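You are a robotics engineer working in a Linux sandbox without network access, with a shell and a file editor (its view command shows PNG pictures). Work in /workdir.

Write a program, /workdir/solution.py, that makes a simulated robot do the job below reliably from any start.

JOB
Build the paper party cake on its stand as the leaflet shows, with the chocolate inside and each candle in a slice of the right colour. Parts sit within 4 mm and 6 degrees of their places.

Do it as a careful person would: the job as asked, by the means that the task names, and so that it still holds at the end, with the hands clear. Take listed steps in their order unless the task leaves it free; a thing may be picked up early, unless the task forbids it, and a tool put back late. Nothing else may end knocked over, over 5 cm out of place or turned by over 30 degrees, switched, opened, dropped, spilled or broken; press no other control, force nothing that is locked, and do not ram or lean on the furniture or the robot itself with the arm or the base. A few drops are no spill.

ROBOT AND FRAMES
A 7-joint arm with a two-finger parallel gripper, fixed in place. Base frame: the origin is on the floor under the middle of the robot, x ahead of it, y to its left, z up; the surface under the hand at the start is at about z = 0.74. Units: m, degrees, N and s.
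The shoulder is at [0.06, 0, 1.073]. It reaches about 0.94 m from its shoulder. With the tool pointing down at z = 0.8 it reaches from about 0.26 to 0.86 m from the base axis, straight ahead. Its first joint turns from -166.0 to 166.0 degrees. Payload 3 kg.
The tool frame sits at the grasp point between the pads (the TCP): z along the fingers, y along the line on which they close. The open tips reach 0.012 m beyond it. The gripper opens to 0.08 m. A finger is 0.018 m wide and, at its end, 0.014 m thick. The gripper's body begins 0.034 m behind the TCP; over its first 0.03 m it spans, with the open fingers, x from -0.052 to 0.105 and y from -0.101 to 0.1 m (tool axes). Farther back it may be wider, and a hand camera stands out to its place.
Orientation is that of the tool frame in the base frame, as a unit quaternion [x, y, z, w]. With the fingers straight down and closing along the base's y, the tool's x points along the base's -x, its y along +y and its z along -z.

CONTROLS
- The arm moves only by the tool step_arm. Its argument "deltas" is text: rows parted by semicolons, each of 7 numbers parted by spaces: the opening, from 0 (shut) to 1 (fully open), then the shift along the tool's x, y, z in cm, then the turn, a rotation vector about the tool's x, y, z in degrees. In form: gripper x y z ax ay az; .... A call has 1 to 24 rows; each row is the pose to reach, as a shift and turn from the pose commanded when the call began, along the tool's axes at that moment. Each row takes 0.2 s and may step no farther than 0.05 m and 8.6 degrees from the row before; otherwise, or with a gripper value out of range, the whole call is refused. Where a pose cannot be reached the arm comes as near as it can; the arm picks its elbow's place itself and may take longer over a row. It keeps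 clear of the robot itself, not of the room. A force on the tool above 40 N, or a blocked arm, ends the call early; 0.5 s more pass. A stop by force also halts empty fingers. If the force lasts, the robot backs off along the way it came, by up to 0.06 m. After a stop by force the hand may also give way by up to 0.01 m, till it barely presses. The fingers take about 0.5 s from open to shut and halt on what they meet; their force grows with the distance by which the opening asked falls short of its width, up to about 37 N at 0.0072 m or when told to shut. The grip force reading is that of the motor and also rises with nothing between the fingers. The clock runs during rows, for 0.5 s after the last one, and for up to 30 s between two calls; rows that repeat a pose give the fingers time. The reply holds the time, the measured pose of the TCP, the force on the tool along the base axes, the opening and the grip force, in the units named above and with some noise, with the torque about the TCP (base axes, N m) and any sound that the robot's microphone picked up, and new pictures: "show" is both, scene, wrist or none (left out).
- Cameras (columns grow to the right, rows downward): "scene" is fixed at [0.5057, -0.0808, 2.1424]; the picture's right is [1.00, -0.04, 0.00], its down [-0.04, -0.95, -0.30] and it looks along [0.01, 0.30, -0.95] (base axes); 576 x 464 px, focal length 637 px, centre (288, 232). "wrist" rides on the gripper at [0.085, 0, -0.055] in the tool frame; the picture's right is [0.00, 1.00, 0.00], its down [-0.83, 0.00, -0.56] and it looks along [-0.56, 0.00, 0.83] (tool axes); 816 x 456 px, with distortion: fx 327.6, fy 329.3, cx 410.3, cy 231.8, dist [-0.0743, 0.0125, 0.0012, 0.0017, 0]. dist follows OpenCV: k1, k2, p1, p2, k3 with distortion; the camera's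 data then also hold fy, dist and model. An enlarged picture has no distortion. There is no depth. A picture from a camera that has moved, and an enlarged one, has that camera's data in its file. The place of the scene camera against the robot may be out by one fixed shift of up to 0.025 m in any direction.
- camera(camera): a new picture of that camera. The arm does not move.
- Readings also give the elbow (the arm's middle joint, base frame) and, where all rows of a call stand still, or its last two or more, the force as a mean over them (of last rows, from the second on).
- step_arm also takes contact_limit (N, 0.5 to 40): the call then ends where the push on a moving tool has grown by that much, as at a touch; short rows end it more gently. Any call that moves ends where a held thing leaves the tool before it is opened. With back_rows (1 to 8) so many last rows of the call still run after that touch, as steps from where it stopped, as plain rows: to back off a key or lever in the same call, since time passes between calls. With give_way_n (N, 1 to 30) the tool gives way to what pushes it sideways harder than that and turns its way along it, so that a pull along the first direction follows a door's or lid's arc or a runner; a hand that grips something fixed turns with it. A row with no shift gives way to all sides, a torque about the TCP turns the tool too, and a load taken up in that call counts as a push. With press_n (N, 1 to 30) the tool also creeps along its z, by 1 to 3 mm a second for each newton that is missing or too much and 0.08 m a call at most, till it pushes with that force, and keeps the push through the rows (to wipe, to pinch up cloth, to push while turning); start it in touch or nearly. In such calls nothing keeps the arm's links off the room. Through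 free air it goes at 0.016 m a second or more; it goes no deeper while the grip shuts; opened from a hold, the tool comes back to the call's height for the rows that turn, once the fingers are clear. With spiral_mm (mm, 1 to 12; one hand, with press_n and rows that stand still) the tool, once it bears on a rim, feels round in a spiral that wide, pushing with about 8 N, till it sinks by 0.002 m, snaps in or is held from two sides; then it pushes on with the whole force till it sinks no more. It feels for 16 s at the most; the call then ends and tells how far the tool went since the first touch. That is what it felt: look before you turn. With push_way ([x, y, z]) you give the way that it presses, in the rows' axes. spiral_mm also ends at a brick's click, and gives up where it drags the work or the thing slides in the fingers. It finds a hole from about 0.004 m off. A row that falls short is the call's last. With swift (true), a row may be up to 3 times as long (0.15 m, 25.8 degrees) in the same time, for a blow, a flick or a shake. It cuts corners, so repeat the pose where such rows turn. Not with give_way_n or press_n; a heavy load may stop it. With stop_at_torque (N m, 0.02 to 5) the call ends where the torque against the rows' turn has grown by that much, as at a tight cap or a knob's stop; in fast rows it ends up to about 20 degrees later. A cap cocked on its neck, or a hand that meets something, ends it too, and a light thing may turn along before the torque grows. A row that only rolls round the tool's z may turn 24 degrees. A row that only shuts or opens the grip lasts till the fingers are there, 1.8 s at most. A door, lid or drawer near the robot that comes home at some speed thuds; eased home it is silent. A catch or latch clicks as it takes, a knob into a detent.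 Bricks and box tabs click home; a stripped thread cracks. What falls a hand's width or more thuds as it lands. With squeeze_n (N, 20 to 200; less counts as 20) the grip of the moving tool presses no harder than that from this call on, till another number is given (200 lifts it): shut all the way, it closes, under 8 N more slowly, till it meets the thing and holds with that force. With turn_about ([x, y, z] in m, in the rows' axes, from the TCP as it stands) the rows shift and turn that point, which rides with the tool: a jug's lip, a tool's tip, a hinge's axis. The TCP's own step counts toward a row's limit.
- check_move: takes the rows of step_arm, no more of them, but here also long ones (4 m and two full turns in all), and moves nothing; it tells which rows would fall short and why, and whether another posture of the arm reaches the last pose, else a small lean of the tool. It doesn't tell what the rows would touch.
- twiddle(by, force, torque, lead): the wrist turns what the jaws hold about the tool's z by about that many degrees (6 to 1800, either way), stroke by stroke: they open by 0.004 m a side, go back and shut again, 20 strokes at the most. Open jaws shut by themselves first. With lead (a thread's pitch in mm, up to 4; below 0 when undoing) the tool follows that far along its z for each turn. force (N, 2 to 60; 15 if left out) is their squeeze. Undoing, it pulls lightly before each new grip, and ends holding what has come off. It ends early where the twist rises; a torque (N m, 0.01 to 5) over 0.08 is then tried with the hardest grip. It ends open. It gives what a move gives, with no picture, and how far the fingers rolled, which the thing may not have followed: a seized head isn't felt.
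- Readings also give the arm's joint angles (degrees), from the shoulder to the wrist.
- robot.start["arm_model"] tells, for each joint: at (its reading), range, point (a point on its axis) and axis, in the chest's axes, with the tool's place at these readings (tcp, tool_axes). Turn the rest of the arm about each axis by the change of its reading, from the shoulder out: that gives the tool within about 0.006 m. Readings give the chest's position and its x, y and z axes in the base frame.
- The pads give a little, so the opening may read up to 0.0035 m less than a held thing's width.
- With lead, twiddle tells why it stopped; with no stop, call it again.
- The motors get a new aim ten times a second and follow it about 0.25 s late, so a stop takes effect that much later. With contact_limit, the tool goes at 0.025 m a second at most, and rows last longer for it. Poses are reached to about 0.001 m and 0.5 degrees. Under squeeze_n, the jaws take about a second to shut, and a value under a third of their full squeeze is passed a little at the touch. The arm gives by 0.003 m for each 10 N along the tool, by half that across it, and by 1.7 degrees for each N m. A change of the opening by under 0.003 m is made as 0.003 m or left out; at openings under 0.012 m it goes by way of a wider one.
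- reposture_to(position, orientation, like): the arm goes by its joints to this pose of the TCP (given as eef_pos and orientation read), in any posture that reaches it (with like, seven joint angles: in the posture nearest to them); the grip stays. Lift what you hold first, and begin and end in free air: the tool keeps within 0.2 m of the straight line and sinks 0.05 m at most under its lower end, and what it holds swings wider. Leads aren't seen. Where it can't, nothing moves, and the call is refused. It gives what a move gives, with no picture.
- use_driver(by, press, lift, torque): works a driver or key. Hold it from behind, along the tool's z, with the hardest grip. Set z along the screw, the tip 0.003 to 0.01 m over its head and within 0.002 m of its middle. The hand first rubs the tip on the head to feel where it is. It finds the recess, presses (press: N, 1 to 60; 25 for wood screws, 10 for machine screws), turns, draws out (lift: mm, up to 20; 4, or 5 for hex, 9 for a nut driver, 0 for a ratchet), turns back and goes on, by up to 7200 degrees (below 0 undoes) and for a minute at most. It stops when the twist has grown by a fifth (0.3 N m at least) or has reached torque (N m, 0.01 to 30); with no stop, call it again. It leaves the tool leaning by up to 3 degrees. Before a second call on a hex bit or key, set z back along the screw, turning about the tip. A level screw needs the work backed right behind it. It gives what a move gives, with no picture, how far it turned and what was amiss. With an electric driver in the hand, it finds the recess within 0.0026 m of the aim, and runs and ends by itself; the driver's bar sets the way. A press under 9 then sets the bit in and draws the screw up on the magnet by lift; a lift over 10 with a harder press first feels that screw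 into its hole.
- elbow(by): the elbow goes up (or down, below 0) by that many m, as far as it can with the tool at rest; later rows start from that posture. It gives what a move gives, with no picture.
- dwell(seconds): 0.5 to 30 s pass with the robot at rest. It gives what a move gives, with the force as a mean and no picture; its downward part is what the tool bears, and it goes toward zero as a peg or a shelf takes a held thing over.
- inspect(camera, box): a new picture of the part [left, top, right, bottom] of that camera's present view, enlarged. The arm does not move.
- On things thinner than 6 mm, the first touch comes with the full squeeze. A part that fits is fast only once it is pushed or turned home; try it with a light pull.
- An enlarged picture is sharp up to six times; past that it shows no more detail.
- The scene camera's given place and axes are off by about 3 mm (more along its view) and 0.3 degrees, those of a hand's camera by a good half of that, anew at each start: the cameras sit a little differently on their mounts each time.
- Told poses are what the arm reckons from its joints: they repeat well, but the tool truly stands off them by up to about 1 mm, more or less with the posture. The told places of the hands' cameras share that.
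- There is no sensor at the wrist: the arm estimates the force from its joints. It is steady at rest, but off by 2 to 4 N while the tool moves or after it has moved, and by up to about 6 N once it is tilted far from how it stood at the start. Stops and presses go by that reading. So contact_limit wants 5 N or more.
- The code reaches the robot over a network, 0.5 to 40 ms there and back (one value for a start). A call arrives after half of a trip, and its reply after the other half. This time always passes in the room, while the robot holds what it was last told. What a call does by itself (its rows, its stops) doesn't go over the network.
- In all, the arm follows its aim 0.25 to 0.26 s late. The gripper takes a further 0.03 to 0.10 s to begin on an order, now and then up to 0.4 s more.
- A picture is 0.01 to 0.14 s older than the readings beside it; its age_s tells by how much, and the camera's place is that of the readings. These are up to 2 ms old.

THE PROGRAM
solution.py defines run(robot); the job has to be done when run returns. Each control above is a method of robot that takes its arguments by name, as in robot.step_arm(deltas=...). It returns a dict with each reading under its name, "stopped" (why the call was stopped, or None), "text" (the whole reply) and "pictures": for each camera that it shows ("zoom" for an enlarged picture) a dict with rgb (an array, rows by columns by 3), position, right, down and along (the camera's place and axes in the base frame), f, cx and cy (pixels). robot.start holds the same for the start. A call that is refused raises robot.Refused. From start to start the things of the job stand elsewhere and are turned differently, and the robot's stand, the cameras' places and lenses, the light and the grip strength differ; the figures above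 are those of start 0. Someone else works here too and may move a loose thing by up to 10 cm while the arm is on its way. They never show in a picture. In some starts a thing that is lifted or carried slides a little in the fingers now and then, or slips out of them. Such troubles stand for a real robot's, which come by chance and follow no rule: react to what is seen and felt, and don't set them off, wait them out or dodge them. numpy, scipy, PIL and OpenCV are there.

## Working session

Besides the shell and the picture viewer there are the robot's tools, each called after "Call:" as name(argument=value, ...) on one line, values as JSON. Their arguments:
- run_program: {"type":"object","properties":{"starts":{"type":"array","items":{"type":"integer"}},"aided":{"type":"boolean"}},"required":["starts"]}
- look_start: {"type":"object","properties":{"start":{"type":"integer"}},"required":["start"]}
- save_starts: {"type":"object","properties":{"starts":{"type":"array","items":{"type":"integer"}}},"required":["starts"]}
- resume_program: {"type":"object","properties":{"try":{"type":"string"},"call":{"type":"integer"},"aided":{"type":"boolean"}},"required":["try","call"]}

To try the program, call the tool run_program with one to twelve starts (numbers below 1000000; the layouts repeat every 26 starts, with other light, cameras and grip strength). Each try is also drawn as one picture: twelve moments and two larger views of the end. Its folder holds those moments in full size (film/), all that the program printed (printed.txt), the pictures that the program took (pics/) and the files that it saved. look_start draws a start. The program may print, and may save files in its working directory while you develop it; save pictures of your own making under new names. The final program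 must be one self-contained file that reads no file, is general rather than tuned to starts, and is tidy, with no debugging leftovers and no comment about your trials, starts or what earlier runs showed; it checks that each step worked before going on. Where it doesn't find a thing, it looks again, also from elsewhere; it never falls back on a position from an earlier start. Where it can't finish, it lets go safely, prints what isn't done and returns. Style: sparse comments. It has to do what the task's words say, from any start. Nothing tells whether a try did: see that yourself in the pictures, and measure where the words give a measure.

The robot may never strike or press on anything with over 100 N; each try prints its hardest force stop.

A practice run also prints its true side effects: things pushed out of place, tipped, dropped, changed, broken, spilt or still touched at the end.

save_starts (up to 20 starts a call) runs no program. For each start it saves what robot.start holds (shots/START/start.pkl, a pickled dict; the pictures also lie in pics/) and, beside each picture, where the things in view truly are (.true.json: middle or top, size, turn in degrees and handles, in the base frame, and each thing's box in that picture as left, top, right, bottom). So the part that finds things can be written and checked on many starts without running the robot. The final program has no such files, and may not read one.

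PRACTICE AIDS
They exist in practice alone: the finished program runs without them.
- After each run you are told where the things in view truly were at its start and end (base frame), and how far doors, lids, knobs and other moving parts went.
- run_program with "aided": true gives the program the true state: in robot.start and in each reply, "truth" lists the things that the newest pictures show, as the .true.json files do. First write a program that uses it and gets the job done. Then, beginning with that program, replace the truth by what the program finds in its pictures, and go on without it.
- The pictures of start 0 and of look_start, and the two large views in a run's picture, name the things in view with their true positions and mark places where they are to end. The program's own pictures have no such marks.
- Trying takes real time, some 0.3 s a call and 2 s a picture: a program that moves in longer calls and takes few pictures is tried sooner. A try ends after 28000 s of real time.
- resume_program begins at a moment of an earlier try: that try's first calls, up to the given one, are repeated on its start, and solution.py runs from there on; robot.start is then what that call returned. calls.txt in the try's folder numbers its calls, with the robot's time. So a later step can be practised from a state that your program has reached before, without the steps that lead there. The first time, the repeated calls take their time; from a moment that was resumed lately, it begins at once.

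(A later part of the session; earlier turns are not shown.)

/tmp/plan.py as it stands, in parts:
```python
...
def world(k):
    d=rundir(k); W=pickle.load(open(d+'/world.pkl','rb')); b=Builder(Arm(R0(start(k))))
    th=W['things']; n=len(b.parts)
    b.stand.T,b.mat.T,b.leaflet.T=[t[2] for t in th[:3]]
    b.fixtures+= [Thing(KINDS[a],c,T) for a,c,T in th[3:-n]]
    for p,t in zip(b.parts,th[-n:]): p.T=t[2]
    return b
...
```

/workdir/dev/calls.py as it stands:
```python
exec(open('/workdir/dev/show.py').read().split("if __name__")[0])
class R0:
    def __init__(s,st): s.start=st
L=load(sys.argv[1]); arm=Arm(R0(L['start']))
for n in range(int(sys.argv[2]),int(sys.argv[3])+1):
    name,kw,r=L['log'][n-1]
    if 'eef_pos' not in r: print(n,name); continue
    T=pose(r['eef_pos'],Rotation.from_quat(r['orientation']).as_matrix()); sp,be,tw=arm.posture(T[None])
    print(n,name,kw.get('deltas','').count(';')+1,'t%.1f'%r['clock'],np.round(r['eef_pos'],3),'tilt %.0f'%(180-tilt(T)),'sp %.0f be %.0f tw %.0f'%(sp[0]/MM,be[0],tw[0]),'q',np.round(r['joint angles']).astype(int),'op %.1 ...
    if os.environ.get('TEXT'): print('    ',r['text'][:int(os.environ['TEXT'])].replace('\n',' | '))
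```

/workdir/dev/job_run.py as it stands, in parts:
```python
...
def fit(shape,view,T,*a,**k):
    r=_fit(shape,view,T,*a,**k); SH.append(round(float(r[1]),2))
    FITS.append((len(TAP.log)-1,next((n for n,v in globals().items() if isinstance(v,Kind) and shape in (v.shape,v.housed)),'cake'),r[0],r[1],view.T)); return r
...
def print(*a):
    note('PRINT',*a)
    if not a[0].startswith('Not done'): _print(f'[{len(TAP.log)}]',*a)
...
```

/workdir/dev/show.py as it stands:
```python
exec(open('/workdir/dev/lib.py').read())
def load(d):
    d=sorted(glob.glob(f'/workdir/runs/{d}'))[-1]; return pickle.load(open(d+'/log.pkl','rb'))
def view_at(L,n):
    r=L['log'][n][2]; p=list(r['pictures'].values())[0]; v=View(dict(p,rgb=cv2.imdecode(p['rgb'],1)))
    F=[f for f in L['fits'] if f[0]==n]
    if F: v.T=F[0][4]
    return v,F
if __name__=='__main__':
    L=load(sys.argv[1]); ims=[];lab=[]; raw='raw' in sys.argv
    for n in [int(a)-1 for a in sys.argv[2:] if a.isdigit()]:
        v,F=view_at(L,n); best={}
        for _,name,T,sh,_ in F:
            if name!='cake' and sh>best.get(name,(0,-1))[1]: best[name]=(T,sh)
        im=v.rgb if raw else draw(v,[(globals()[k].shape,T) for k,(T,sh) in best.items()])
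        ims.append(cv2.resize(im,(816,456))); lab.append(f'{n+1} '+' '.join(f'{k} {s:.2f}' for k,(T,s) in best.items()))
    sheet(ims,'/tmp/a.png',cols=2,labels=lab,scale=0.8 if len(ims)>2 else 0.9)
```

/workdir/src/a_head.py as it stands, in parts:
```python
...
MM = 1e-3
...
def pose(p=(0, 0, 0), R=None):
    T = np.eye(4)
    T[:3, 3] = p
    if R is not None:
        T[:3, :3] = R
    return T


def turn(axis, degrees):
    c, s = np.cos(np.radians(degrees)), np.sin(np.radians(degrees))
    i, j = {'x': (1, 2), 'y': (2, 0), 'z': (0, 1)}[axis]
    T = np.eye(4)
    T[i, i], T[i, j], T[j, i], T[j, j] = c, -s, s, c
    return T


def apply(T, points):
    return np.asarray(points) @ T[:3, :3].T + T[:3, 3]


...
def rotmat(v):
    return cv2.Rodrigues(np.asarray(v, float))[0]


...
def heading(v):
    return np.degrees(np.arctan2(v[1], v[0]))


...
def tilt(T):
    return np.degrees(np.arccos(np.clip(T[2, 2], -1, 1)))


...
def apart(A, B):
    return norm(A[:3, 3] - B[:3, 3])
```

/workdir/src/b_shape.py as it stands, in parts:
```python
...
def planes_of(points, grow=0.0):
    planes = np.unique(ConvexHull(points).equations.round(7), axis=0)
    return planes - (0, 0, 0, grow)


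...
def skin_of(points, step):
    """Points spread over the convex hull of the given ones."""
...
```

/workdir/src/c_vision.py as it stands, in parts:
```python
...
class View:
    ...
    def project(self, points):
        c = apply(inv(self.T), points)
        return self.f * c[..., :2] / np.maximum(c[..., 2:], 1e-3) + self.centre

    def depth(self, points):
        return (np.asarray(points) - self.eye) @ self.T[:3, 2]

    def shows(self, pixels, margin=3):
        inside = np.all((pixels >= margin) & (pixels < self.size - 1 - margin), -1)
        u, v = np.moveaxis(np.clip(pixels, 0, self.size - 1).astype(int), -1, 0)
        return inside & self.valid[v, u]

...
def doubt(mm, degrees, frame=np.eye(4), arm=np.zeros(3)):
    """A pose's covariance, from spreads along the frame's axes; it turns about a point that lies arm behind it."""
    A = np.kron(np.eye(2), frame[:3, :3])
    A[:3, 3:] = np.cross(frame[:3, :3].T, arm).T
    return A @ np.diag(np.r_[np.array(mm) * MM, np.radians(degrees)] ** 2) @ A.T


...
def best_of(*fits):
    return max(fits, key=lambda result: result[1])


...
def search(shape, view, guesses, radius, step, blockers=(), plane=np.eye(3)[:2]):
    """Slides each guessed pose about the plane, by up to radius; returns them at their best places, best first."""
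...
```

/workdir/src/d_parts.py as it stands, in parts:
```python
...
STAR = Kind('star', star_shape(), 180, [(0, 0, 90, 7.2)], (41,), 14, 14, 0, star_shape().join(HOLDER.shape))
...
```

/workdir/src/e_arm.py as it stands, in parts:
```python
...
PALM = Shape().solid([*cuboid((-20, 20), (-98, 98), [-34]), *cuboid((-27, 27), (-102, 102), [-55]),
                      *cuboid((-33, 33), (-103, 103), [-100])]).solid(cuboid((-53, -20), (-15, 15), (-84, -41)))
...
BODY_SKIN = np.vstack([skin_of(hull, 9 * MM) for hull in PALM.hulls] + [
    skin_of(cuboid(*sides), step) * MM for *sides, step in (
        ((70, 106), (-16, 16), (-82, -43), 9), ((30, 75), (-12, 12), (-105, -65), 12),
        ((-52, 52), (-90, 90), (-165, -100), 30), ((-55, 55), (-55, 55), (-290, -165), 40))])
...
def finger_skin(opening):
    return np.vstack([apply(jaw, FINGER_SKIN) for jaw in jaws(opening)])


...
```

```bash
cd /workdir && for d in runs/033_* runs/030_* runs/029_*; do echo "$d $(grep 'SITS pink top tier' $d/notes.txt | awk '{for(i=1;i<=NF;i++) if($i=="yaw") printf "%s:%s ", $1, $(i+1)}')"; done; ls runs/033_start71; python3 - <<'E'
import json,glob
print(open(glob.glob('/workdir/runs/033_start71/calls.txt')[0]).read()[:300])
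E
```

```text
runs/033_start54 [308]:0.3 [308]:0.3 [427]:0.1 
runs/033_start55 [311]:0.5 [311]:0.5 [427]:0.4 
runs/033_start56 [317]:0.3 [317]:0.3 [439]:0.3 
runs/033_start58 [295]:0.2 [295]:0.2 [409]:-0.2 
runs/033_start59 [303]:0.2 [303]:0.2 [424]:-0.4 
runs/033_start71 [386]:0.6 [386]:0.6 [549]:4.0 
runs/033_start73 [322]:-0.2 [322]:-0.2 [462]:-0.5 
runs/033_start77 [351]:0.7 [351]:0.7 [498]:-1.0 
runs/030_start26 [278]:0.0 [278]:0.0 [397]:-0.0 
runs/030_start27 [296]:0.8 [296]:0.8 [422]:1.0 
runs/030_start28 [285]:0.6 [285]:0.6 [398]:0.3 
runs/030_start30 
runs/030_start37 [334]:0.0 [334]:0.0 [465]:0.2 
runs/030_start41 [312]:0.3 [312]:0.3 [430]:0.0 
runs/030_start42 [321]:0.1 [321]:0.1 [442]:-0.5 
runs/030_start43 [322]:0.5 [322]:0.5 [478]:-0.4 
runs/029_start19 [290]:83.9 
runs/029_start5 [319]:36.0 
calls.txt
film
film.png
log.pkl
notes.txt
pics
printed.txt
solution.py
world.pkl
1 4.0 s step_arm
2 4.0 s camera
3 7.2 s step_arm
4 7.2 s inspect
5 11.7 s step_arm
6 11.7 s inspect
7 15.0 s step_arm
8 15.0 s inspect
9 19.6 s step_arm
10 19.6 s inspect
11 23.1 s step_arm
12 23.1 s inspect
13 27.3 s step_arm
14 28.3 s elbow
15 28.3 s inspect
16 32.8 s step_arm
17 34.0 s elbow
18 3
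```

View /workdir/start0/pics/000_scene.png

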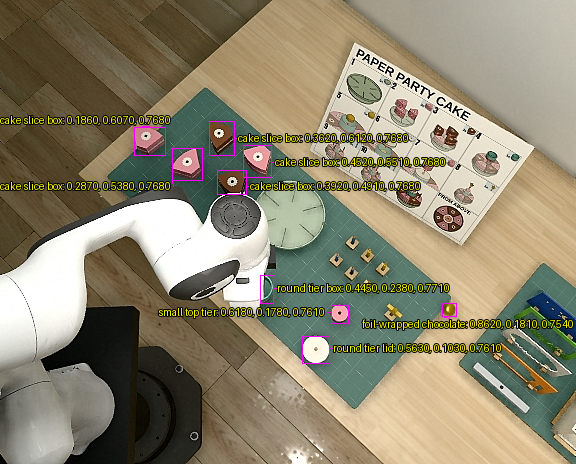

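```bash
cd /workdir && cat > /tmp/near.py <<'E'
exec(open('/workdir/dev/show.py').read().split("if __name__")[0])
from scipy.spatial import cKDTree
for run in sys.argv[1:]:
    L=load(run); W=pickle.load(open(f'/workdir/runs/{run}/world.pkl','rb'))
    stand=[T for n,c,T in W['things'] if n=='stand'][0]
    star=stand@pose((0,0,(28+38.1+15+10)*MM))
    tree=cKDTree(apply(star,np.vstack([skin_of(h,1.5*MM) for h in STAR.shape.hulls])))
    n0=max(n for n,name,T,sh,_ in L['fits'] if name=='STAR' and n<len(L['log'])-12)
    out=[]
    for n,(name,kw,r) in enumerate(L['log']):
        if n>n0+1 and 'eef_pos' in r and name=='step_arm':
            T=pose(r['eef_pos'],Rotation.from_quat(r['orientation']).as_matrix())
            P=np.vstack([BODY_SKIN,finger_skin(r['opening'])]); d,_=tree.query(apply(T,P)); k=d.argmin()
            if d[k]<0.022: out.append((n+1,round(d[k]/MM,1),(P[k]/MM).round().tolist(),bool(r['stopped'])))
    print(run); 
    for o in out: print('  ',*o)
E
OMP_NUM_THREADS=1 python3 /tmp/near.py 033_start71 033_start77
```

```text
033_start71
   396 11.3 [25.0, -31.0, -50.0] False
   398 9.6 [25.0, -31.0, -50.0] False
   400 10.5 [30.0, -27.0, -76.0] False
   402 10.1 [30.0, -27.0, -76.0] False
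   403 11.5 [20.0, -35.0, -34.0] False
   424 14.4 [20.0, 29.0, -34.0] False
   425 15.1 [20.0, 29.0, -34.0] False
   427 14.4 [20.0, 29.0, -34.0] False
   428 8.8 [70.0, 16.0, -65.0] False
   430 8.7 [70.0, 16.0, -65.0] False
   432 7.8 [70.0, 16.0, -65.0] False
   434 7.7 [70.0, 16.0, -65.0] False
   435 7.8 [70.0, 16.0, -43.0] False
   455 12.4 [-22.0, -33.0, -41.0] False
   458 13.5 [-40.0, -15.0, -45.0] False
   460 12.3 [-40.0, -15.0, -45.0] False
   462 12.1 [-40.0, -15.0, -45.0] False
   464 12.6 [-40.0, -15.0, -45.0] False
   466 11.9 [-29.0, -38.0, -67.0] False
   468 11.9 [-29.0, -38.0, -67.0] False
   469 13.9 [-53.0, -15.0, -41.0] False
   480 7.8 [-53.0, -15.0, -41.0] False
   481 7.6 [-53.0, -15.0, -41.0] False
   484 7.9 [-46.0, -15.0, -45.0] False
   486 7.8 [-46.0, -15.0, -45.0] False
   488 8.2 [-46.0, -15.0, -45.0] False
   490 8.7 [-46.0, -15.0, -45.0] False
   492 7.7 [-46.0, -15.0, -45.0] False
   493 7.6 [-53.0, -15.0, -67.0] False
   495 7.7 [-53.0, -15.0, -67.0] False
   496 10.3 [-53.0, -15.0, -41.0] False
   510 9.7 [-43.0, 15.0, -41.0] False
   512 8.3 [-53.0, 15.0, -41.0] False
   514 8.0 [-53.0, 15.0, -41.0] False
   516 9.0 [-53.0, 15.0, -41.0] True
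   518 7.4 [-53.0, 15.0, -41.0] False
   519 8.9 [-46.0, -15.0, -45.0] False
   521 9.6 [-46.0, -15.0, -45.0] False
   523 8.0 [-53.0, -15.0, -67.0] False
   525 7.9 [-53.0, -15.0, -67.0] False
   526 18.3 [-53.0, -15.0, -41.0] False
   537 11.9 [20.0, 46.0, -34.0] False
   538 10.7 [25.0, 45.0, -50.0] False
   540 11.3 [25.0, 45.0, -50.0] False
   542 9.4 [70.0, 16.0, -65.0] False
   544 9.4 [70.0, 16.0, -65.0] False
   545 11.9 [20.0, 46.0, -34.0] False
   547 15.9 [-9.0, -20.0, 12.0] False
033_start77
   381 9.8 [70.0, -16.0, -43.0] False
   383 8.1 [70.0, -16.0, -43.0] False
   385 7.5 [70.0, -16.0, -43.0] False
   387 7.5 [70.0, -16.0, -43.0] False
   389 7.7 [78.0, -16.0, -65.0] False
   391 7.7 [78.0, -16.0, -65.0] False
   392 15.0 [20.0, -23.0, -34.0] False
   394 15.1 [9.0, 6.0, 12.0] False
   395 14.2 [20.0, 29.0, -34.0] False
   396 14.2 [20.0, 29.0, -34.0] False
   398 13.4 [20.0, 29.0, -34.0] False
   399 8.0 [70.0, 16.0, -65.0] False
   401 8.2 [70.0, 16.0, -65.0] False
   402 8.2 [70.0, 16.0, -43.0] False
   424 19.2 [10.0, 25.0, -17.0] False
   425 9.9 [25.0, 33.0, -50.0] False
   427 8.5 [25.0, 33.0, -50.0] False
   429 9.1 [30.0, 32.0, -76.0] False
   431 9.0 [30.0, 32.0, -76.0] False
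   432 10.7 [20.0, 29.0, -34.0] False
   444 11.2 [25.0, -31.0, -50.0] False
   446 11.8 [25.0, -31.0, -50.0] False
   448 7.0 [25.0, -31.0, -50.0] False
   450 9.1 [25.0, -31.0, -50.0] False
   452 9.6 [30.0, -27.0, -76.0] False
   454 9.6 [30.0, -27.0, -76.0] False
   455 10.6 [20.0, -35.0, -34.0] False
   466 10.1 [-53.0, -15.0, -41.0] False
   467 9.5 [-53.0, -15.0, -41.0] False
   469 8.7 [-53.0, -15.0, -41.0] False
   471 8.7 [-53.0, -15.0, -41.0] False
   473 8.7 [-46.0, -15.0, -67.0] True
   475 8.8 [-46.0, -15.0, -67.0] False
   476 9.8 [-53.0, -15.0, -41.0] False
   486 12.5 [20.0, 46.0, -34.0] False
   487 10.8 [25.0, 45.0, -50.0] False
   489 11.7 [25.0, 45.0, -50.0] False
   491 9.3 [30.0, 44.0, -76.0] False
   493 9.0 [30.0, 44.0, -76.0] False
   494 11.6 [20.0, 46.0, -34.0] False
   496 15.9 [-9.0, -20.0, 12.0] False
```

```bash
cd /workdir && cat > /tmp/near2.py <<'E'
exec(open('/workdir/dev/show.py').read().split("if __name__")[0])
H=planes_of(PALM.corners)
for run in sorted(os.path.basename(d) for p in ('033','030','029','028','027','026') for d in glob.glob(f'/workdir/runs/{p}_*')):
    try: L=load(run); W=pickle.load(open(f'/workdir/runs/{run}/world.pkl','rb'))
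    except Exception: continue
    stand=[T for n,c,T in W['things'] if n=='stand'][0]
    star=stand@pose((0,0,(28+38.1+15+10)*MM))
    S=apply(star,np.vstack([skin_of(h,1.5*MM) for h in STAR.shape.hulls]))
    ns=[n for n,name,T,sh,_ in L['fits'] if name=='STAR' and n<len(L['log'])-12 and apart(T,star)<0.004]
    if not ns: continue
    n0=max(ns); out=[]
    for n,(name,kw,r) in enumerate(L['log']):
        if n>n0+1 and 'eef_pos' in r and name=='step_arm':
            T=pose(r['eef_pos'],Rotation.from_quat(r['orientation']).as_matrix())
            P=apply(inv(T),S); d=(P@H[:,:3].T+H[:,3]).max(1); k=d.argmin()
            out.append((round(d[k]/MM,1),n+1,(P[k]/MM).round().tolist(),bool(r['stopped'])))
    if not out: continue
    yaw=[l.split('yaw')[1].split()[0] for l in open(f'/workdir/runs/{run}/notes.txt') if 'SITS pink top' in l]
    print(run,yaw[-1:],min(out),'stops',[o[:2] for o in out if o[3] and o[0]<8])
E
OMP_NUM_THREADS=1 python3 /tmp/near2.py
```

```text
028_start19 ['89.9'] (np.float64(-8.5), 367, [-43.0, 21.0, -50.0], False) stops [(np.float64(4.5), 468), (np.float64(-1.0), 525), (np.float64(-0.3), 548), (np.float64(-2.6), 590), (np.float64(-3.0), 696)]
028_start21 ['-65.6'] (np.float64(-13.7), 466, [-29.0, -49.0, -53.0], False) stops []
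028_start25 ['78.2'] (np.float64(-13.2), 444, [-37.0, -27.0, -52.0], False) stops [(np.float64(5.2), 492), (np.float64(1.7), 586), (np.float64(-6.5), 700)]
028_start5 ['41.7'] (np.float64(-9.4), 743, [-34.0, 49.0, -54.0], False) stops [(np.float64(-4.4), 560), (np.float64(7.6), 750)]
029_start19 ['83.9'] (np.float64(-5.8), 435, [-35.0, 47.0, -43.0], False) stops []
029_start5 ['36.0'] (np.float64(7.8), 480, [37.0, 47.0, -72.0], False) stops []
030_start26 ['-0.0'] (np.float64(-7.7), 311, [-36.0, -47.0, -52.0], False) stops [(np.float64(-6.0), 315)]
030_start27 ['1.0'] (np.float64(7.2), 335, [33.0, -34.0, -51.0], False) stops []
030_start28 ['0.3'] (np.float64(9.4), 371, [36.0, -34.0, -51.0], False) stops []
030_start37 ['0.2'] (np.float64(-11.6), 415, [-39.0, 24.0, -52.0], False) stops [(np.float64(-10.0), 417)]
030_start41 ['0.0'] (np.float64(-11.0), 399, [-40.0, -23.0, -51.0], False) stops [(np.float64(-8.2), 401)]
030_start42 ['-0.5'] (np.float64(6.0), 428, [-46.0, 44.0, -33.0], False) stops []
030_start43 ['-0.4'] (np.float64(7.0), 385, [35.0, 34.0, -59.0], True) stops [(np.float64(7.0), 385)]
033_start54 ['0.1'] (np.float64(-11.5), 418, [-39.0, -24.0, -51.0], False) stops [(np.float64(-7.8), 420)]
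033_start55 ['0.4'] (np.float64(8.3), 324, [35.0, 34.0, -52.0], False) stops []
033_start56 ['0.3'] (np.float64(7.9), 330, [34.0, 33.0, -52.0], False) stops []
033_start58 ['-0.2'] (np.float64(9.0), 308, [36.0, 33.0, -52.0], False) stops []
033_start59 ['-0.4'] (np.float64(-10.4), 335, [-40.0, 23.0, -51.0], False) stops []
033_start71 ['4.0'] (np.float64(-11.1), 486, [-40.0, -23.0, -51.0], False) stops [(np.float64(-6.5), 516)]
033_start73 ['-0.5'] (np.float64(-4.4), 450, [-40.0, 44.0, -51.0], False) stops []
033_start77 ['-1.0'] (np.float64(-10.2), 469, [-41.0, -24.0, -52.0], False) stops [(np.float64(-7.6), 473)]
```

```bash
cd /workdir && cat > /tmp/near3.py <<'E'
exec(open('/workdir/dev/show.py').read().split("if __name__")[0])
run=sys.argv[1]
L=load(run); W=pickle.load(open(f'/workdir/runs/{run}/world.pkl','rb'))
stand=[T for n,c,T in W['things'] if n=='stand'][0]
star=stand@pose((0,0,(28+38.1+15+10)*MM))
for n,(name,kw,r) in enumerate(L['log']):
    if n>int(sys.argv[2]) and r.get('pictures'):
        v,F=view_at(L,n)
        P=apply(star,STAR.shape.corners); vis=(v.shows(v.project(P))&(v.depth(P)>0.02)).mean()
        if vis>0.5:
            T,s=best_of(*(fit(STAR.shape,v,star@turn('z',a),doubt((2,2,1),(2,2,4))) for a in (-6,0,6)))
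            print(n+1,'vis %.1f'%vis,'%.2f'%s,((inv(star)@T)[:3,3]/MM).round(1),'yaw %.1f'%heading((inv(star)@T)[:2,0]),'tilt %.1f'%tilt(T))
E
OMP_NUM_THREADS=1 python3 /tmp/near3.py 033_start71 383; python3 dev/calls.py 033_start71 477 530 | grep step_arm | cut -c1-170; ls runs/033_start71/film
```

```text
386 vis 1.0 0.66 [-0.9  1.7 -0.5] yaw 0.5 tilt 0.1
397 vis 0.8 0.71 [-1.6  0.9 -1.8] yaw 0.2 tilt 0.4
399 vis 0.5 0.65 [-1.5  0.9 -1.6] yaw 0.2 tilt 0.6
415 vis 0.6 0.53 [-1.   2.2 -1.2] yaw 5.4 tilt 1.4
539 vis 0.7 0.66 [-0.4 -0.2 -0.7] yaw 5.8 tilt 2.9
549 vis 1.0 0.61 [-2.3 -0.7 -0.9] yaw 5.0 tilt 2.8
478 step_arm 2 t624.5 [0.753 0.306 0.795] tilt 10 sp 71 be 40 tw -3 q [ 11  56  15  78  -8  39 -38] op 7.0/25.9 F [-0.1  0.   1.6]  
479 step_arm 5 t626.0 [0.753 0.307 0.814] tilt 10 sp 74 be 41 tw -3 q [ 11  54  15  79  -8  41 -38] op 7.0/25.7 F [ 0.7  0.1 -0.1]  
480 step_arm 20 t630.6 [0.601 0.423 0.884] tilt 10 sp 115 be 52 tw -62 q [  8  43  34  93 -16  53 -90] op 7.0/26.1 F [0.  0.4 1.1]  
481 step_arm 1 t631.3 [0.601 0.423 0.885] tilt 10 sp 115 be 52 tw -62 q [  8  43  34  93 -16  53 -90] op 7.0/26.0 F [0.1 0.2 1.1]  
484 step_arm 4 t634.3 [0.603 0.42  0.875] tilt 12 sp 112 be 53 tw -64 q [  24   39   14   92    3   52 -102] op 7.0/25.6 F [ 0.8 -2.   1.7]  
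486 step_arm 4 t636.1 [0.603 0.421 0.875] tilt 10 sp 112 be 53 tw -63 q [  25   39   13   92    2   52 -102] op 7.0/25.9 F [-0.1 -0.7  1.5]  
488 step_arm 4 t637.9 [0.603 0.42  0.875] tilt 12 sp 111 be 53 tw -64 q [  24   39   14   92    3   52 -103] op 7.0/26.5 F [0.8 0.2 0.2]  
490 step_arm 4 t639.7 [0.602 0.421 0.875] tilt 11 sp 114 be 52 tw -63 q [  24   39   14   93    2   51 -102] op 6.7/26.0 F [-1.3  0.4  1.9]  
492 step_arm 4 t641.5 [0.604 0.42  0.875] tilt 11 sp 112 be 53 tw -64 q [  24   39   14   92    3   52 -102] op 6.7/25.6 F [-0.1  0.6  1.5]  
493 step_arm 6 t643.3 [0.604 0.42  0.854] tilt 11 sp 112 be 51 tw -64 q [  24   41   14   92    2   50 -103] op 6.7/26.1 F [ 0.  -0.4  1.7]  
495 step_arm 2 t644.4 [0.604 0.42  0.854] tilt 11 sp 112 be 51 tw -64 q [  24   41   14   92    2   50 -103] op 12.9/0.1 F [-0.1 -0.4  1.8]  
496 step_arm 6 t646.1 [0.603 0.42  0.898] tilt 11 sp 111 be 55 tw -63 q [  23   37   15   92    3   54 -102] op 12.9/0.0 F [0.1 1.  1. ]  
498 step_arm 20 t651.4 [0.721 0.338 0.859] tilt 10 sp 92 be 42 tw 2 q [ 28  45  -2  86  11  42 -44] op 12.9/0.1 F [ 0.3 -0.5  1.1]  
499 step_arm 2 t652.3 [0.722 0.337 0.839] tilt 10 sp 90 be 40 tw 0 q [ 27  47  -1  85  11  40 -45] op 12.9/0.0 F [ 0.  -0.9  0.1]  
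500 step_arm 2 t653.2 [0.722 0.337 0.839] tilt 10 sp 90 be 40 tw 0 q [ 27  47  -1  85  11  40 -45] op 16.8/0.0 F [-0.1 -0.9  0.1]  
502 step_arm 2 t654.2 [0.722 0.338 0.84 ] tilt 10 sp 90 be 40 tw 1 q [ 27  47  -1  85  11  40 -45] op 16.8/0.0 F [-0.4 -0.3  0.3]  
503 step_arm 4 t656.7 [0.721 0.338 0.795] tilt 10 sp 86 be 37 tw 0 q [ 27  52  -1  84  11  37 -45] op 16.8/0.0 F [-0.6 -0.4  1.9]  
505 step_arm 2 t657.6 [0.722 0.339 0.794] tilt 9 sp 83 be 38 tw 2 q [ 28  52  -2  82  10  38 -44] op 16.8/0.1 F [-0.4  0.1  1.4]  
507 step_arm 2 t659.0 [0.722 0.339 0.794] tilt 9 sp 83 be 38 tw 3 q [ 28  52  -2  82  10  38 -44] op 7.0/24.7 F [-1.1  1.1  1.1]  
508 step_arm 5 t660.5 [0.722 0.339 0.814] tilt 9 sp 85 be 40 tw 3 q [ 28  50  -2  83  10  40 -43] op 7.0/24.7 F [-0.5 -0.1  0.2]  
509 step_arm 20 t665.3 [0.606 0.43  0.967] tilt 6 sp 119 be 53 tw 90 q [ 53  30 -17  94   4  53  39] op 7.0/24.7 F [-0.5  0.2  1.6]  
510 step_arm 14 t668.6 [0.534 0.486 0.882] tilt 10 sp 125 be 50 tw 146 q [ 68  38 -24  96   5  49  90] op 7.0/24.2 F [-0.5 -0.1  0.9]  
512 step_arm 4 t670.2 [0.532 0.49  0.875] tilt 9 sp 125 be 49 tw 145 q [ 67  39 -22  96   7  48  89] op 7.0/24.3 F [-0.8 -0.3  1. ]  
514 step_arm 4 t672.1 [0.532 0.491 0.876] tilt 9 sp 125 be 49 tw 146 q [ 67  39 -23  96   6  48  90] op 7.0/24.7 F [-0.1 -1.2  1.7]  
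516 step_arm 6 t673.8 [0.531 0.491 0.868] tilt 9 sp 126 be 48 tw 146 q [ 67  40 -22  96   6  48  90] op 7.0/24.3 F [-0.1 -1.7  1.9] stopped in row 4: the force on the too
518 step_arm 2 t675.0 [0.533 0.49  0.877] tilt 10 sp 123 be 50 tw 146 q [ 67  39 -23  95   6  49  90] op 7.0/24.3 F [1.2 0.2 0.6]  
519 step_arm 20 t679.5 [0.532 0.488 0.884] tilt 9 sp 160 be 34 tw 61 q [ 50  32  -4 105   0  34  14] op 7.0/25.3 F [ 0.6 -0.5  2. ]  
521 step_arm 4 t681.2 [0.531 0.488 0.875] tilt 11 sp 165 be 31 tw 63 q [ 50  32  -4 106  -1  31  15] op 7.0/24.7 F [-0.5 -0.2  1.1]  
523 step_arm 6 t683.4 [0.532 0.487 0.855] tilt 10 sp 163 be 30 tw 63 q [ 50  35  -4 106   0  30  14] op 7.0/24.6 F [ 0.  -1.6  1.1]  
525 step_arm 2 t684.6 [0.532 0.487 0.855] tilt 10 sp 163 be 30 tw 63 q [ 50  35  -4 106   0  30  14] op 12.9/0.1 F [-0.3 -1.5  1.1]  
526 step_arm 6 t686.3 [0.532 0.487 0.898] tilt 10 sp 163 be 34 tw 62 q [ 50  30  -4 106  -1  34  15] op 12.9/0.1 F [ 0.5 -0.8  0.4]  
528 step_arm 20 t691.6 [0.709 0.402 0.979] tilt 9 sp 57 be 60 tw -40 q [ 30  42   5  73 -12  61 -83] op 12.9/0.1 F [-1.  -0.8  2.7]  
529 step_arm 14 t694.9 [0.759 0.378 0.838] tilt 10 sp 29 be 55 tw -66 q [  26   61    7   60  -18   56 -108] op 12.9/0.0 F [0.7 0.  1.7]  
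530 step_arm 2 t695.8 [0.759 0.378 0.839] tilt 10 sp 29 be 55 tw -66 q [  26   61    7   59  -18   56 -108] op 17.1/0.1 F [0.6 0.  1.7]  
00_0s.png
01_28s.png
02_65s.png
03_92s.png
04_124s.png
05_175s.png
06_229s.png
07_320s.png
08_396s.png
09_493s.png
10_680s.png
11_721s.png
```

```bash
cd /workdir && python3 dev/calls.py 033_start71 396 416 | grep -v inspect | cut -c1-170; cat > /tmp/near4.py <<'E'
exec(open('/workdir/dev/show.py').read().split("if __name__")[0])
from scipy.spatial import cKDTree
run=sys.argv[1]
L=load(run); W=pickle.load(open(f'/workdir/runs/{run}/world.pkl','rb'))
stand=[T for n,c,T in W['things'] if n=='stand'][0]
star=stand@pose((0,0,(28+38.1+15+10)*MM))
tree=cKDTree(apply(star,np.vstack([skin_of(h,1.5*MM) for h in STAR.shape.hulls])))
last=None
for n,(name,kw,r) in enumerate(L['log']):
    if int(sys.argv[2])<=n+1<=int(sys.argv[3]) and name=='step_arm':
        out=[]
        for row in kw['deltas'].split(';'):
            x=np.array(row.split(),float); T=last@pose(x[1:4]/100,rotmat(np.radians(x[4:])))
            P=np.vstack([BODY_SKIN,finger_skin(r['opening'])]); d,_=tree.query(apply(T,P)); k=d.argmin()
            out.append((round(d[k]/MM),(P[k]/MM).round().astype(int).tolist()))
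        print(n+1,[o[0] for o in out],min(out)[1])
    if 'eef_pos' in r: last=pose(r['eef_pos'],Rotation.from_quat(r['orientation']).as_matrix())
E
OMP_NUM_THREADS=1 python3 /tmp/near4.py 033_start71 396 416; python3 dev/show.py 033_start71 399 401 404 415 raw
```

```text
396 step_arm 12 t515.6 [0.64  0.46  0.884] tilt 10 sp 65 be 58 tw 126 q [ 51  49 -21  75  30  62  72] op 6.7/32.3 F [0.  0.2 0.3]  
398 step_arm 4 t517.1 [0.64  0.461 0.877] tilt 10 sp 65 be 58 tw 126 q [ 51  50 -21  75  30  61  72] op 6.7/32.9 F [-0.1  0.7  1.1]  
400 step_arm 6 t519.2 [0.64  0.46  0.856] tilt 10 sp 64 be 56 tw 125 q [ 51  52 -20  75  31  60  72] op 6.7/32.9 F [ 0.5 -0.9  1.9]  
402 step_arm 2 t520.4 [0.64  0.46  0.856] tilt 10 sp 66 be 56 tw 125 q [ 51  51 -20  75  30  59  72] op 12.9/0.0 F [ 0.2 -0.6  1.5]  
403 step_arm 6 t522.1 [0.639 0.46  0.898] tilt 10 sp 65 be 59 tw 126 q [ 52  48 -23  75  30  63  72] op 12.9/0.0 F [0.5 0.6 0. ]  
405 step_arm 20 t527.2 [0.676 0.392 0.901] tilt 25 sp 105 be 46 tw -5 q [ 28  39   1  90  32  46 -50] op 12.9/0.0 F [ 0.7 -1.   0.3]  
406 step_arm 12 t530.1 [0.689 0.37  0.84 ] tilt 30 sp 105 be 41 tw -55 q [ 17  45  12  91  33  38 -94] op 12.9/0.0 F [ 0.8 -0.2  1.4]  
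407 step_arm 2 t531.0 [0.689 0.37  0.84 ] tilt 30 sp 105 be 41 tw -55 q [ 17  45  12  91  33  38 -94] op 16.8/0.1 F [ 0.8 -0.1  1.4]  
409 step_arm 2 t532.0 [0.69  0.371 0.839] tilt 30 sp 104 be 41 tw -55 q [ 17  46  12  91  33  38 -94] op 16.8/0.0 F [ 0.5 -0.2  0.1]  
410 step_arm 4 t534.5 [0.69  0.372 0.796] tilt 30 sp 97 be 39 tw -58 q [ 18  51  11  88  36  35 -98] op 16.8/0.1 F [ 0.4 -0.3 -0.1]  
412 step_arm 2 t536.0 [0.69  0.372 0.796] tilt 31 sp 97 be 39 tw -58 q [ 18  51  11  88  36  35 -98] op 6.4/24.9 F [-0.2  0.2  0.1]  
413 step_arm 5 t537.5 [0.69  0.371 0.815] tilt 30 sp 101 be 40 tw -57 q [ 18  48  11  90  35  36 -96] op 6.4/24.4 F [-0.3  0.1 -0.4]  
414 step_arm 19 t541.9 [0.548 0.435 0.886] tilt 30 sp 124 be 19 tw -81 q [ 52  28  -5 121  39   1 -36] op 6.4/24.2 F [-0.5 -1.   1. ]  
416 step_arm 4 t543.7 [0.548 0.434 0.877] tilt 30 sp 118 be 19 tw -88 q [ 50  29  -3 121  40   0 -38] op 6.4/24.9 F [ 0.  -1.3  1.6]  
396 [26, 17, 14, 14, 14, 14, 18, 17, 17, 12, 11, 11] [25, -31, -50]
398 [9, 9, 9, 9] [25, -31, -50]
400 [11, 11, 10, 9, 10, 10] [29, -26, -67]
402 [10, 10] [30, -27, -76]
403 [10, 11, 9, 10, 12, 12] [25, -31, -50]
405 [12, 12, 15, 10, 11, 11, 13, 15, 24, 30, 38, 36, 33, 30, 24, 25, 28, 31, 34, 37] [70, -16, -43]
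406 [41, 49, 59, 70, 82, 95, 95, 95, 96, 99, 101, 101] [-20, 98, -34]
407 [101, 101] [-52, 90, -100]
409 [100, 100] [-52, 90, -100]
410 [98, 99, 101, 101] [-52, 90, -100]
412 [101, 101] [-52, 90, -100]
413 [100, 99, 99, 98, 98] [-52, 90, -100]
414 [99, 101, 97, 94, 94, 81, 70, 60, 48, 37, 26, 19, 18, 19, 22, 30, 30, 30, 30] [-53, 15, -41]
416 [29, 29, 28, 28] [-53, 15, -41]
```

View /tmp/a.png

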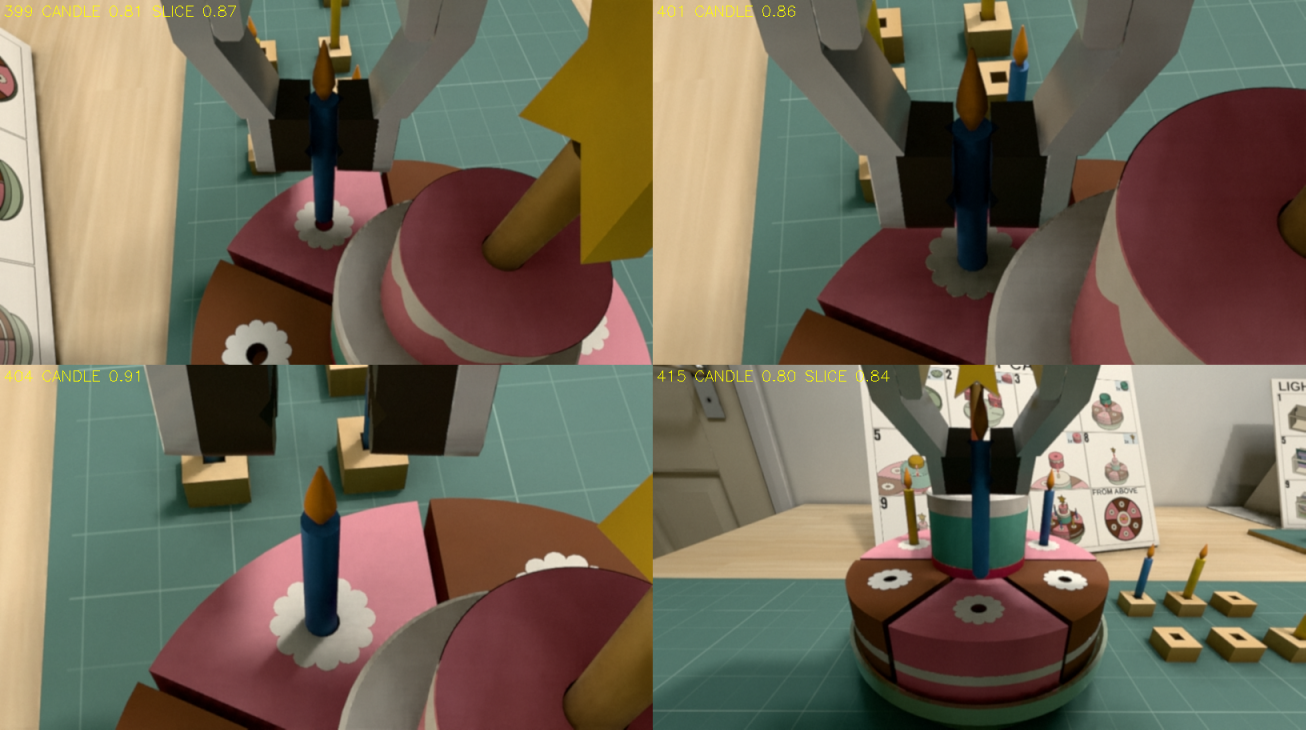

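```bash
cd /workdir && cat dev/sub.py dev/drops.py; grep -n "star" runs/032_start6/notes.txt | head -20; grep -n "PRINT" runs/032_start6/notes.txt | tail -12
```

```text
def sub(p,*pairs):
    p='/workdir/src/'+p; s=open(p).read()
    for a,b in pairs:
        assert s.count(a)==1,(p,s.count(a),a[:60]); s=s.replace(a,b)
    open(p,'w').write(s)
def redef(p,name,text):
    """replaces the def of that name (up to the next def/class/comment at the same or lower indent)"""
    import re
    p='/workdir/src/'+p; s=open(p).read()
    m=re.search(r'^( *)def '+name+r'\(.*\n(?:(?:\1 +\S.*)?\n)*',s,re.M); assert m,name
    old=m.group(0); tail=len(old)-len(old.rstrip('\n'))
    s=s[:m.start()]+(text.strip('\n')+'\n'*tail if text.strip() else '')+s[m.end():]; open(p,'w').write(s)
DEV_CALLS=1300
_dropped=set(); _rng=None
_carry=Builder.carry; _rp=Builder.run_path; _in=[0]
def _c(s):
    _in[0]=1
    try: return _carry(s)
    finally: _in[0]=0
def _run_path(s,path):
    global _rng
    if _rng is None: _rng=np.random.default_rng(int(np.asarray(TAP.start['pictures']['wrist']['rgb']).sum())%100000+SEED)
    if _in[0] and s.held.kind.name in DROP and s.held.kind.name not in _dropped:
        _dropped.add(s.held.kind.name); k=int(_rng.uniform(0.05,0.7)*len(path))+1
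        _rp(s,path[:k]); a=s.arm; g=a.grip
        a.call('step_arm',deltas=';'.join(['%.4f 0 0 0 0 0 0'%min(1,a.opening/WIDEST+0.1)]*3)); a.call('step_arm',deltas=';'.join(['%.4f 0 0 0 0 0 0'%g]*3))
        print('DROP',s.held,(apply(inv(s.mat.T),(a.pose@s.in_hand)[:3,3])/MM).round()); path=path[k:] or path[-1:]
    _rp(s,path)
Builder.carry=_c; Builder.run_path=_run_path
def _found(s,r,b):
    for p in b:
        if p.T is not None: note('FOUND',p,(apply(inv(s.mat.T),p.T[:3,3])/MM).round(),'tilt %.0f'%tilt(p.T))
_wrap(Builder,'survey',_found,lambda s:[p for p in s.missing() if p.lost_at is not None])
SEED=0; DROP=('slice','round tier box','chocolate','lid','top tier','star','candle')
6:[25]  coverage star 0.73
261:[429] CHOOSE gold star cost 0.5 pitch 0 w 7 tip 41.0 r 0.80
262:[432] PRINT Trying again: the gold star is not where it was.
263:[436]  coverage star 0.90
264:[436] FOUND gold star [315. -12.   1.] tilt 4
265:[436] CHOOSE gold star cost 0.5 pitch 0 w 7 tip 41.0 r 0.80
269:[448] PRINT DROP gold star [264. -10.  69.]
274:[459]  coverage star 0.56
275:[459] FOUND gold star [262.  -4.   4.] tilt 90
276:[459] PRINT Trying again: no way to take the gold star.
277:[462]  coverage star 0.70
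278:[462] FOUND gold star [260.  -9.   9.] tilt 89
279:[462] PRINT Trying again: no way to take the gold star.
280:[465]  coverage star 0.68
281:[465] FOUND gold star [261.  -8.   8.] tilt 89
282:[465] PRINT Trying again: no way to take the gold star.
283:[468]  coverage star 0.69
284:[468] FOUND gold star [261.  -9.   8.] tilt 89
285:[468] PRINT Trying again: no way to take the gold star.
286:[471]  coverage star 0.67
279:[462] PRINT Trying again: no way to take the gold star.
282:[465] PRINT Trying again: no way to take the gold star.
285:[468] PRINT Trying again: no way to take the gold star.
288:[471] PRINT Trying again: no way to take the gold star.
289:[471] PRINT Stopped: no way to take the gold star.
290:[471] PRINT Not done: the gold star is not in its place.
291:[471] PRINT Not done: the blue candle is not in its place.
292:[471] PRINT Not done: the blue candle is not in its place.
293:[471] PRINT Not done: the blue candle is not in its place.
294:[471] PRINT Not done: the yellow candle is not in its place.
295:[471] PRINT Not done: the yellow candle is not in its place.
296:[471] PRINT Not done: the yellow candle is not in its place.
```

```bash
cd /workdir && python3 dev/show.py 032_start6 458 459 462 465
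```

```text
(no output)
```

View /tmp/a.png

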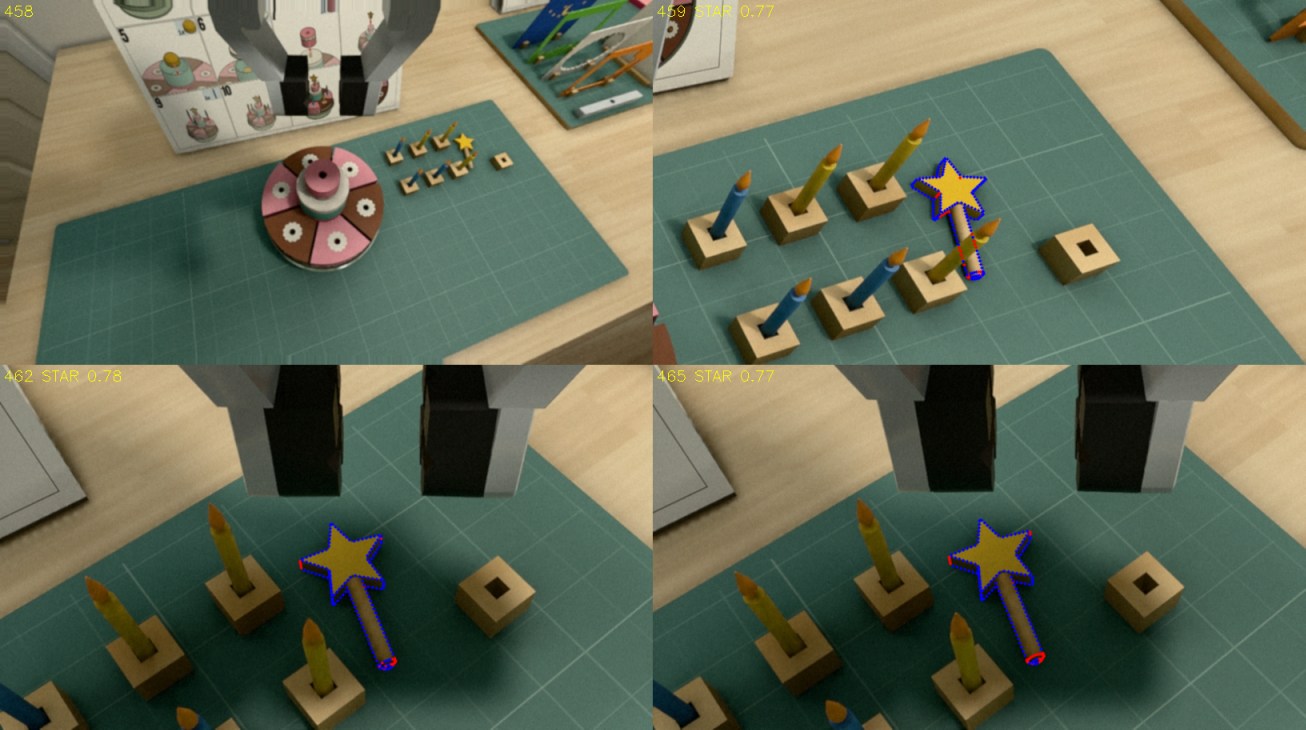

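```bash
cd /workdir && python3 - <<'E'
import glob,re,collections,numpy as np
n=0; carried=collections.Counter()
for f in sorted(glob.glob('runs/*/notes.txt')):
    run=f.split('/')[1]
    if run[:3] in('031','032'): continue
    n+=1; part=None
    for l in open(f):
        if 'CHOOSE' in l: part=l.split('CHOOSE')[1].split('cost')[0].strip(); carried[part.split()[-1]]+=1
        m=re.search(r' held \[([^\]]*)\] \[([^\]]*)\]',l)
        if m:
            a=np.array(m[1].split(),float); b=np.array(m[2].split(),float)
            if np.linalg.norm(a)>4 or np.linalg.norm(b)>6: print(run,part,l.strip()[:110])
        if 'slipped' in l or 'not seen in the fingers' in l or 'thud' in l: print(run,part,'***',l.strip()[:140])
print(n,carried)
E
```

```text
012_start3 gold star [240]  held [-8.2 -1.1  0.6] [-0.3 -9.4 -0.5] [0.41, '..', 0.61] open 7.2
012_start3 gold star [242]  held [-7.5 -0.   8.6] [  0.6 -10.1  -2.4] [0.57, '..', 0.69] open 7.2
012_start3 gold star [246]  held [-11.9   0.5   1.2] [ -0.2 -10.8  -0.3] [0.64, '..', 0.72] open 7.2
012_start3 gold star [248]  held [ 8.9 -0.3  1.9] [0.  7.8 0.2] [0.68, '..', 0.75] open 7.2
013_start3 brown slice [200]  held [ 3.6  0.2 -1.8] [ 0.1  1.1 -0.8] [0.87] open 47.9
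013_start3 brown slice [218]  held [ 3.6  0.6 -1.8] [-0.6  1.8 -0.3] [0.91] open 47.9
013_start3 brown slice [250]  held [ 4.1  0.1 -1.8] [-0.   1.5 -1.1] [0.87] open 47.5
013_start3 brown slice [268]  held [ 4.   0.3 -1.8] [-0.5  1.3 -0.5] [0.88] open 47.4
016_start3 blue candle [321]  held [  8.8   0.1 -11.3] [-0.2 -6.5 -0.3] [0.49, '..', 0.7] open 6.0/21.4
016_start3 blue candle [364]  held [-4.5 -0.1 -3.1] [ 0.1 -6.4  0.1] [0.79, '..', 0.88] open 6.2/22.5
016_start3 blue candle [373]  held [-22.   -0.    1.9] [-0.  -9.4 -0. ] [0.71, '..', 0.82] open 6.0/22.0
016_start3 blue candle [375]  held [23.1 -0.1 -3. ] [0.1 8.9 0.2] [0.48, '..', 0.79] open 6.0/22.1
016_start3 blue candle [379]  held [-22.3  -0.7  -0.6] [  0.2 -11.6   0.6] [0.77, '..', 0.83] open 6.2/22.2
016_start3 blue candle [423]  held [  7.8   0.1 -10.1] [-0.1 -6.2 -0. ] [0.58, '..', 0.73] open 6.0/21.4
017_start1 gold chocolate [201]  held [ 0.1  0.  -0.9] [ 0.2 -7.1  0.4] [0.78, '..', 0.87] open 26.4/18.1
017_start1 gold star [270]  held [-5.4 -0.  -1.7] [ 0.  -6.3  0.2] [0.68, '..', 0.84] open 7.1/29.2
017_start3 blue candle [287]  held [-4.   0.2 -2.8] [-0.2 -7.4 -0.1] [0.73, '..', 0.94] open 7.0/26.8
017_start3 yellow candle [398]  held [-8.1 -0.7 10.7] [ 0.2 -5.   0.8] [0.64, '..', 0.8] open 6.0/17.6
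017_start3 yellow candle [404]  held [10.8  0.1 -9.5] [-0.1 -0.2 -0.4] [0.75, '..', 0.83] open 6.0/17.2
017_start3 yellow candle [406]  held [-6.   0.6  4.8] [-0.   9.6 -0.1] [0.72, '..', 0.79] open 6.0/17.6
017_start3 yellow candle [412]  held [-6.2  0.1  9.8] [-0. -5. -0.] [0.76, '..', 0.96] open 6.0/17.4
017_start3 yellow candle *** [423] PRINT Trying again: the yellow candle is not seen in the fingers.
017_start3 yellow candle [427]  held [ 7.2 -0.4 -6.8] [ 0.1 -8.1 -0.2] [0.66, '..', 0.74] open 6.0/17.3
017_start3 yellow candle [431]  held [ 4.5 -0.3 -3.7] [-0.  15.4 -0. ] [0.26, '..', 0.76] open 6.0/17.2
017_start3 yellow candle [433]  held [ -9.7   0.4 -24.3] [ -0.2 -27.3  -0.4] [0.41, '..', 0.85] open 6.0/17.4
017_start3 yellow candle [436]  held [-7.4  0.1  1.1] [-0.  -4.2 -0.1] [0.71, '..', 0.95] open 6.0/17.7
017_start3 yellow candle [447]  held [ 5.2  0.1 19.1] [ 0.  20.5  0. ] [0.79, '..', 0.85] open 6.0/17.9
017_start9 blue candle [366]  held [-4.8 -0.1 -2.4] [ 0.1 -7.7  0.1] [0.72, '..', 0.9] open 7.0/27.8
017_start9 yellow candle [513]  held [ 0.9 -0.4 -8.3] [ 0.2 -7.5  0.4] [0.79, '..', 0.96] open 6.4/17.2
020_start20 yellow candle [360]  held [-2.   0.1  4.8] [-0.   3.1 -0.1] [0.46, '..', 0.83] open 6.0/16.6
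025_start21 pink slice *** [110] PRINT Trying again: the pink slice is not seen in the fingers.
025_start22 white lid [274]  held [ 1.1 -0.7  4.4] [0.1 1.  0. ] [0.25, '..', 0.91] open 56.3/3.4
025_start23 yellow candle [344]  held [ 1.   0.2 -4.6] [0.1 1.3 0. ] [0.39, '..', 0.9] open 6.9/30.4
030_start26 gold chocolate [200]  held [-4.9  0.3  3.6] [-0.3  2.3  0.7] [0.6, '..', 0.69] open 26.9/17.7
030_start26 gold chocolate [208]  held [ 7.3 -0.2 -4.9] [ 0.1  0.1 -0.4] [0.62, '..', 0.69] open 26.9/17.2
030_start30 gold chocolate [256]  held [-7.2  0.   3.7] [0.  7.2 0.1] [0.71, '..', 0.8] open 26.1/17.8
030_start37 gold star [218]  held [ 4.3 -0.4  1.3] [ 0.4  4.4 -0. ] [0.78, 0.84] open 7.2/35.3
030_start37 blue candle [392]  held [ 4.2 -0.2  1.8] [0.3 6.3 0.1] [0.69, 0.86] open 6.8/24.7
030_start37 blue candle [394]  held [-4.9  0.2 -1.1] [-0.2 -5.5 -0.1] [0.57, '..', 0.9] open 6.8/25.5
030_start43 blue candle [333]  held [-7.1 -0.8 13.5] [0.  4.7 0.5] [0.12, '..', 0.75] open 6.5/14.8
030_start43 blue candle [336]  held [ 6.2  0.  -7.5] [-0.1 -6.8 -0.1] [0.61, '..', 0.84] open 6.5/14.5
033_start58 gold chocolate [222]  held [ 0.4 -0.  -1. ] [-0.1 -6.1 -0.1] [0.8, '..', 0.86] open 26.9/18.3
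033_start73 yellow candle [409]  held [ 0.6  0.1 -2.3] [-0.1 -6.9 -0.2] [0.57, '..', 0.84] open 7.0/32.9
033_start77 yellow candle [449]  held [-4.2 -0.  -0.7] [ 0.  -4.4 -0. ] [0.72, '..', 0.87] open 7.0/23.5
41 Counter({'slice': 292, 'candle': 234, 'chocolate': 40, 'star': 40, 'box': 35, 'lid': 32, 'tier': 30})
```

```bash
cd /workdir && grep -l "slipped\|left the tool" runs/*/printed.txt runs/*/notes.txt 2>/dev/null | grep -v "^runs/03[12]" | head -30; ls runs | wc -l; grep -h "left the tool" runs/0[12]*/notes.txt runs/030*/notes.txt runs/033*/notes.txt | cut -c1-200 | head; ls runs | cut -c1-3 | uniq -c | tr '\n' ' '
```

```text
runs/025_start17/printed.txt
runs/016_start3/notes.txt
runs/017_start9/notes.txt
runs/025_start17/notes.txt
runs/025_start21/notes.txt
runs/025_start24/notes.txt
runs/028_start21/notes.txt
runs/028_start25/notes.txt
runs/030_start37/notes.txt
runs/030_start41/notes.txt
runs/030_start43/notes.txt
runs/033_start54/notes.txt
runs/033_start55/notes.txt
runs/033_start56/notes.txt
runs/033_start71/notes.txt
runs/033_start73/notes.txt
runs/033_start77/notes.txt
80
[179] step None stop: stopped in row 2: the held thing left the tool; the commanded pose is now the measured one F [ 0.9  1.1 -0.2] z 0.7816 open 55.9 
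[235] step None stop: stopped in row 2: the held thing left the tool; the commanded pose is now the measured one F [-0.9  0.1  1.1] z 0.7683 open 26.0 
[126] step None stop: stopped in row 2: the held thing left the tool; the commanded pose is now the measured one F [-2.   0.   1.6] z 0.7782 open 62.6 
[92] step None stop: stopped in row 2: the held thing left the tool; the commanded pose is now the measured one F [-0.2  0.4  0.8] z 0.7765 open 50.7 
[113] step None stop: stopped in row 2: the held thing left the tool; the commanded pose is now the measured one F [-0.4 -0.1  2.3] z 0.7824 open 50.7 
[114] step None stop: stopped in row 4: the held thing left the tool; the commanded pose is now the measured one F [ 0.9 -0.9  1.6] z 0.7968 open 50.7 
[114] PRINT Trying again: the move was stopped: stopped in row 4: the held thing left the tool; the commanded pose is now the measured one.
[157] step None stop: stopped in row 2: the held thing left the tool; the commanded pose is now the measured one F [ 0.5 -0.4 -0.5] z 0.7877 open 50.7 
[157] PRINT Trying again: the move was stopped: stopped in row 2: the held thing left the tool; the commanded pose is now the measured one.
[158] step None stop: stopped in row 4: the held thing left the tool; the commanded pose is now the measured one F [ 0.   0.2 -0.8] z 0.8377 open 50.7 
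      1 003       1 004       1 005       1 006       1 007       1 008       1 009       2 010      12 011       1 012       1 013       1 014       1 015       1 016       4 017       1 018       1 019       6 020       1 021       1 022       1 023       1 024       6 025       1 026       1 027       4 028       2 029       8 030       4 031       4 032       8 033 
```

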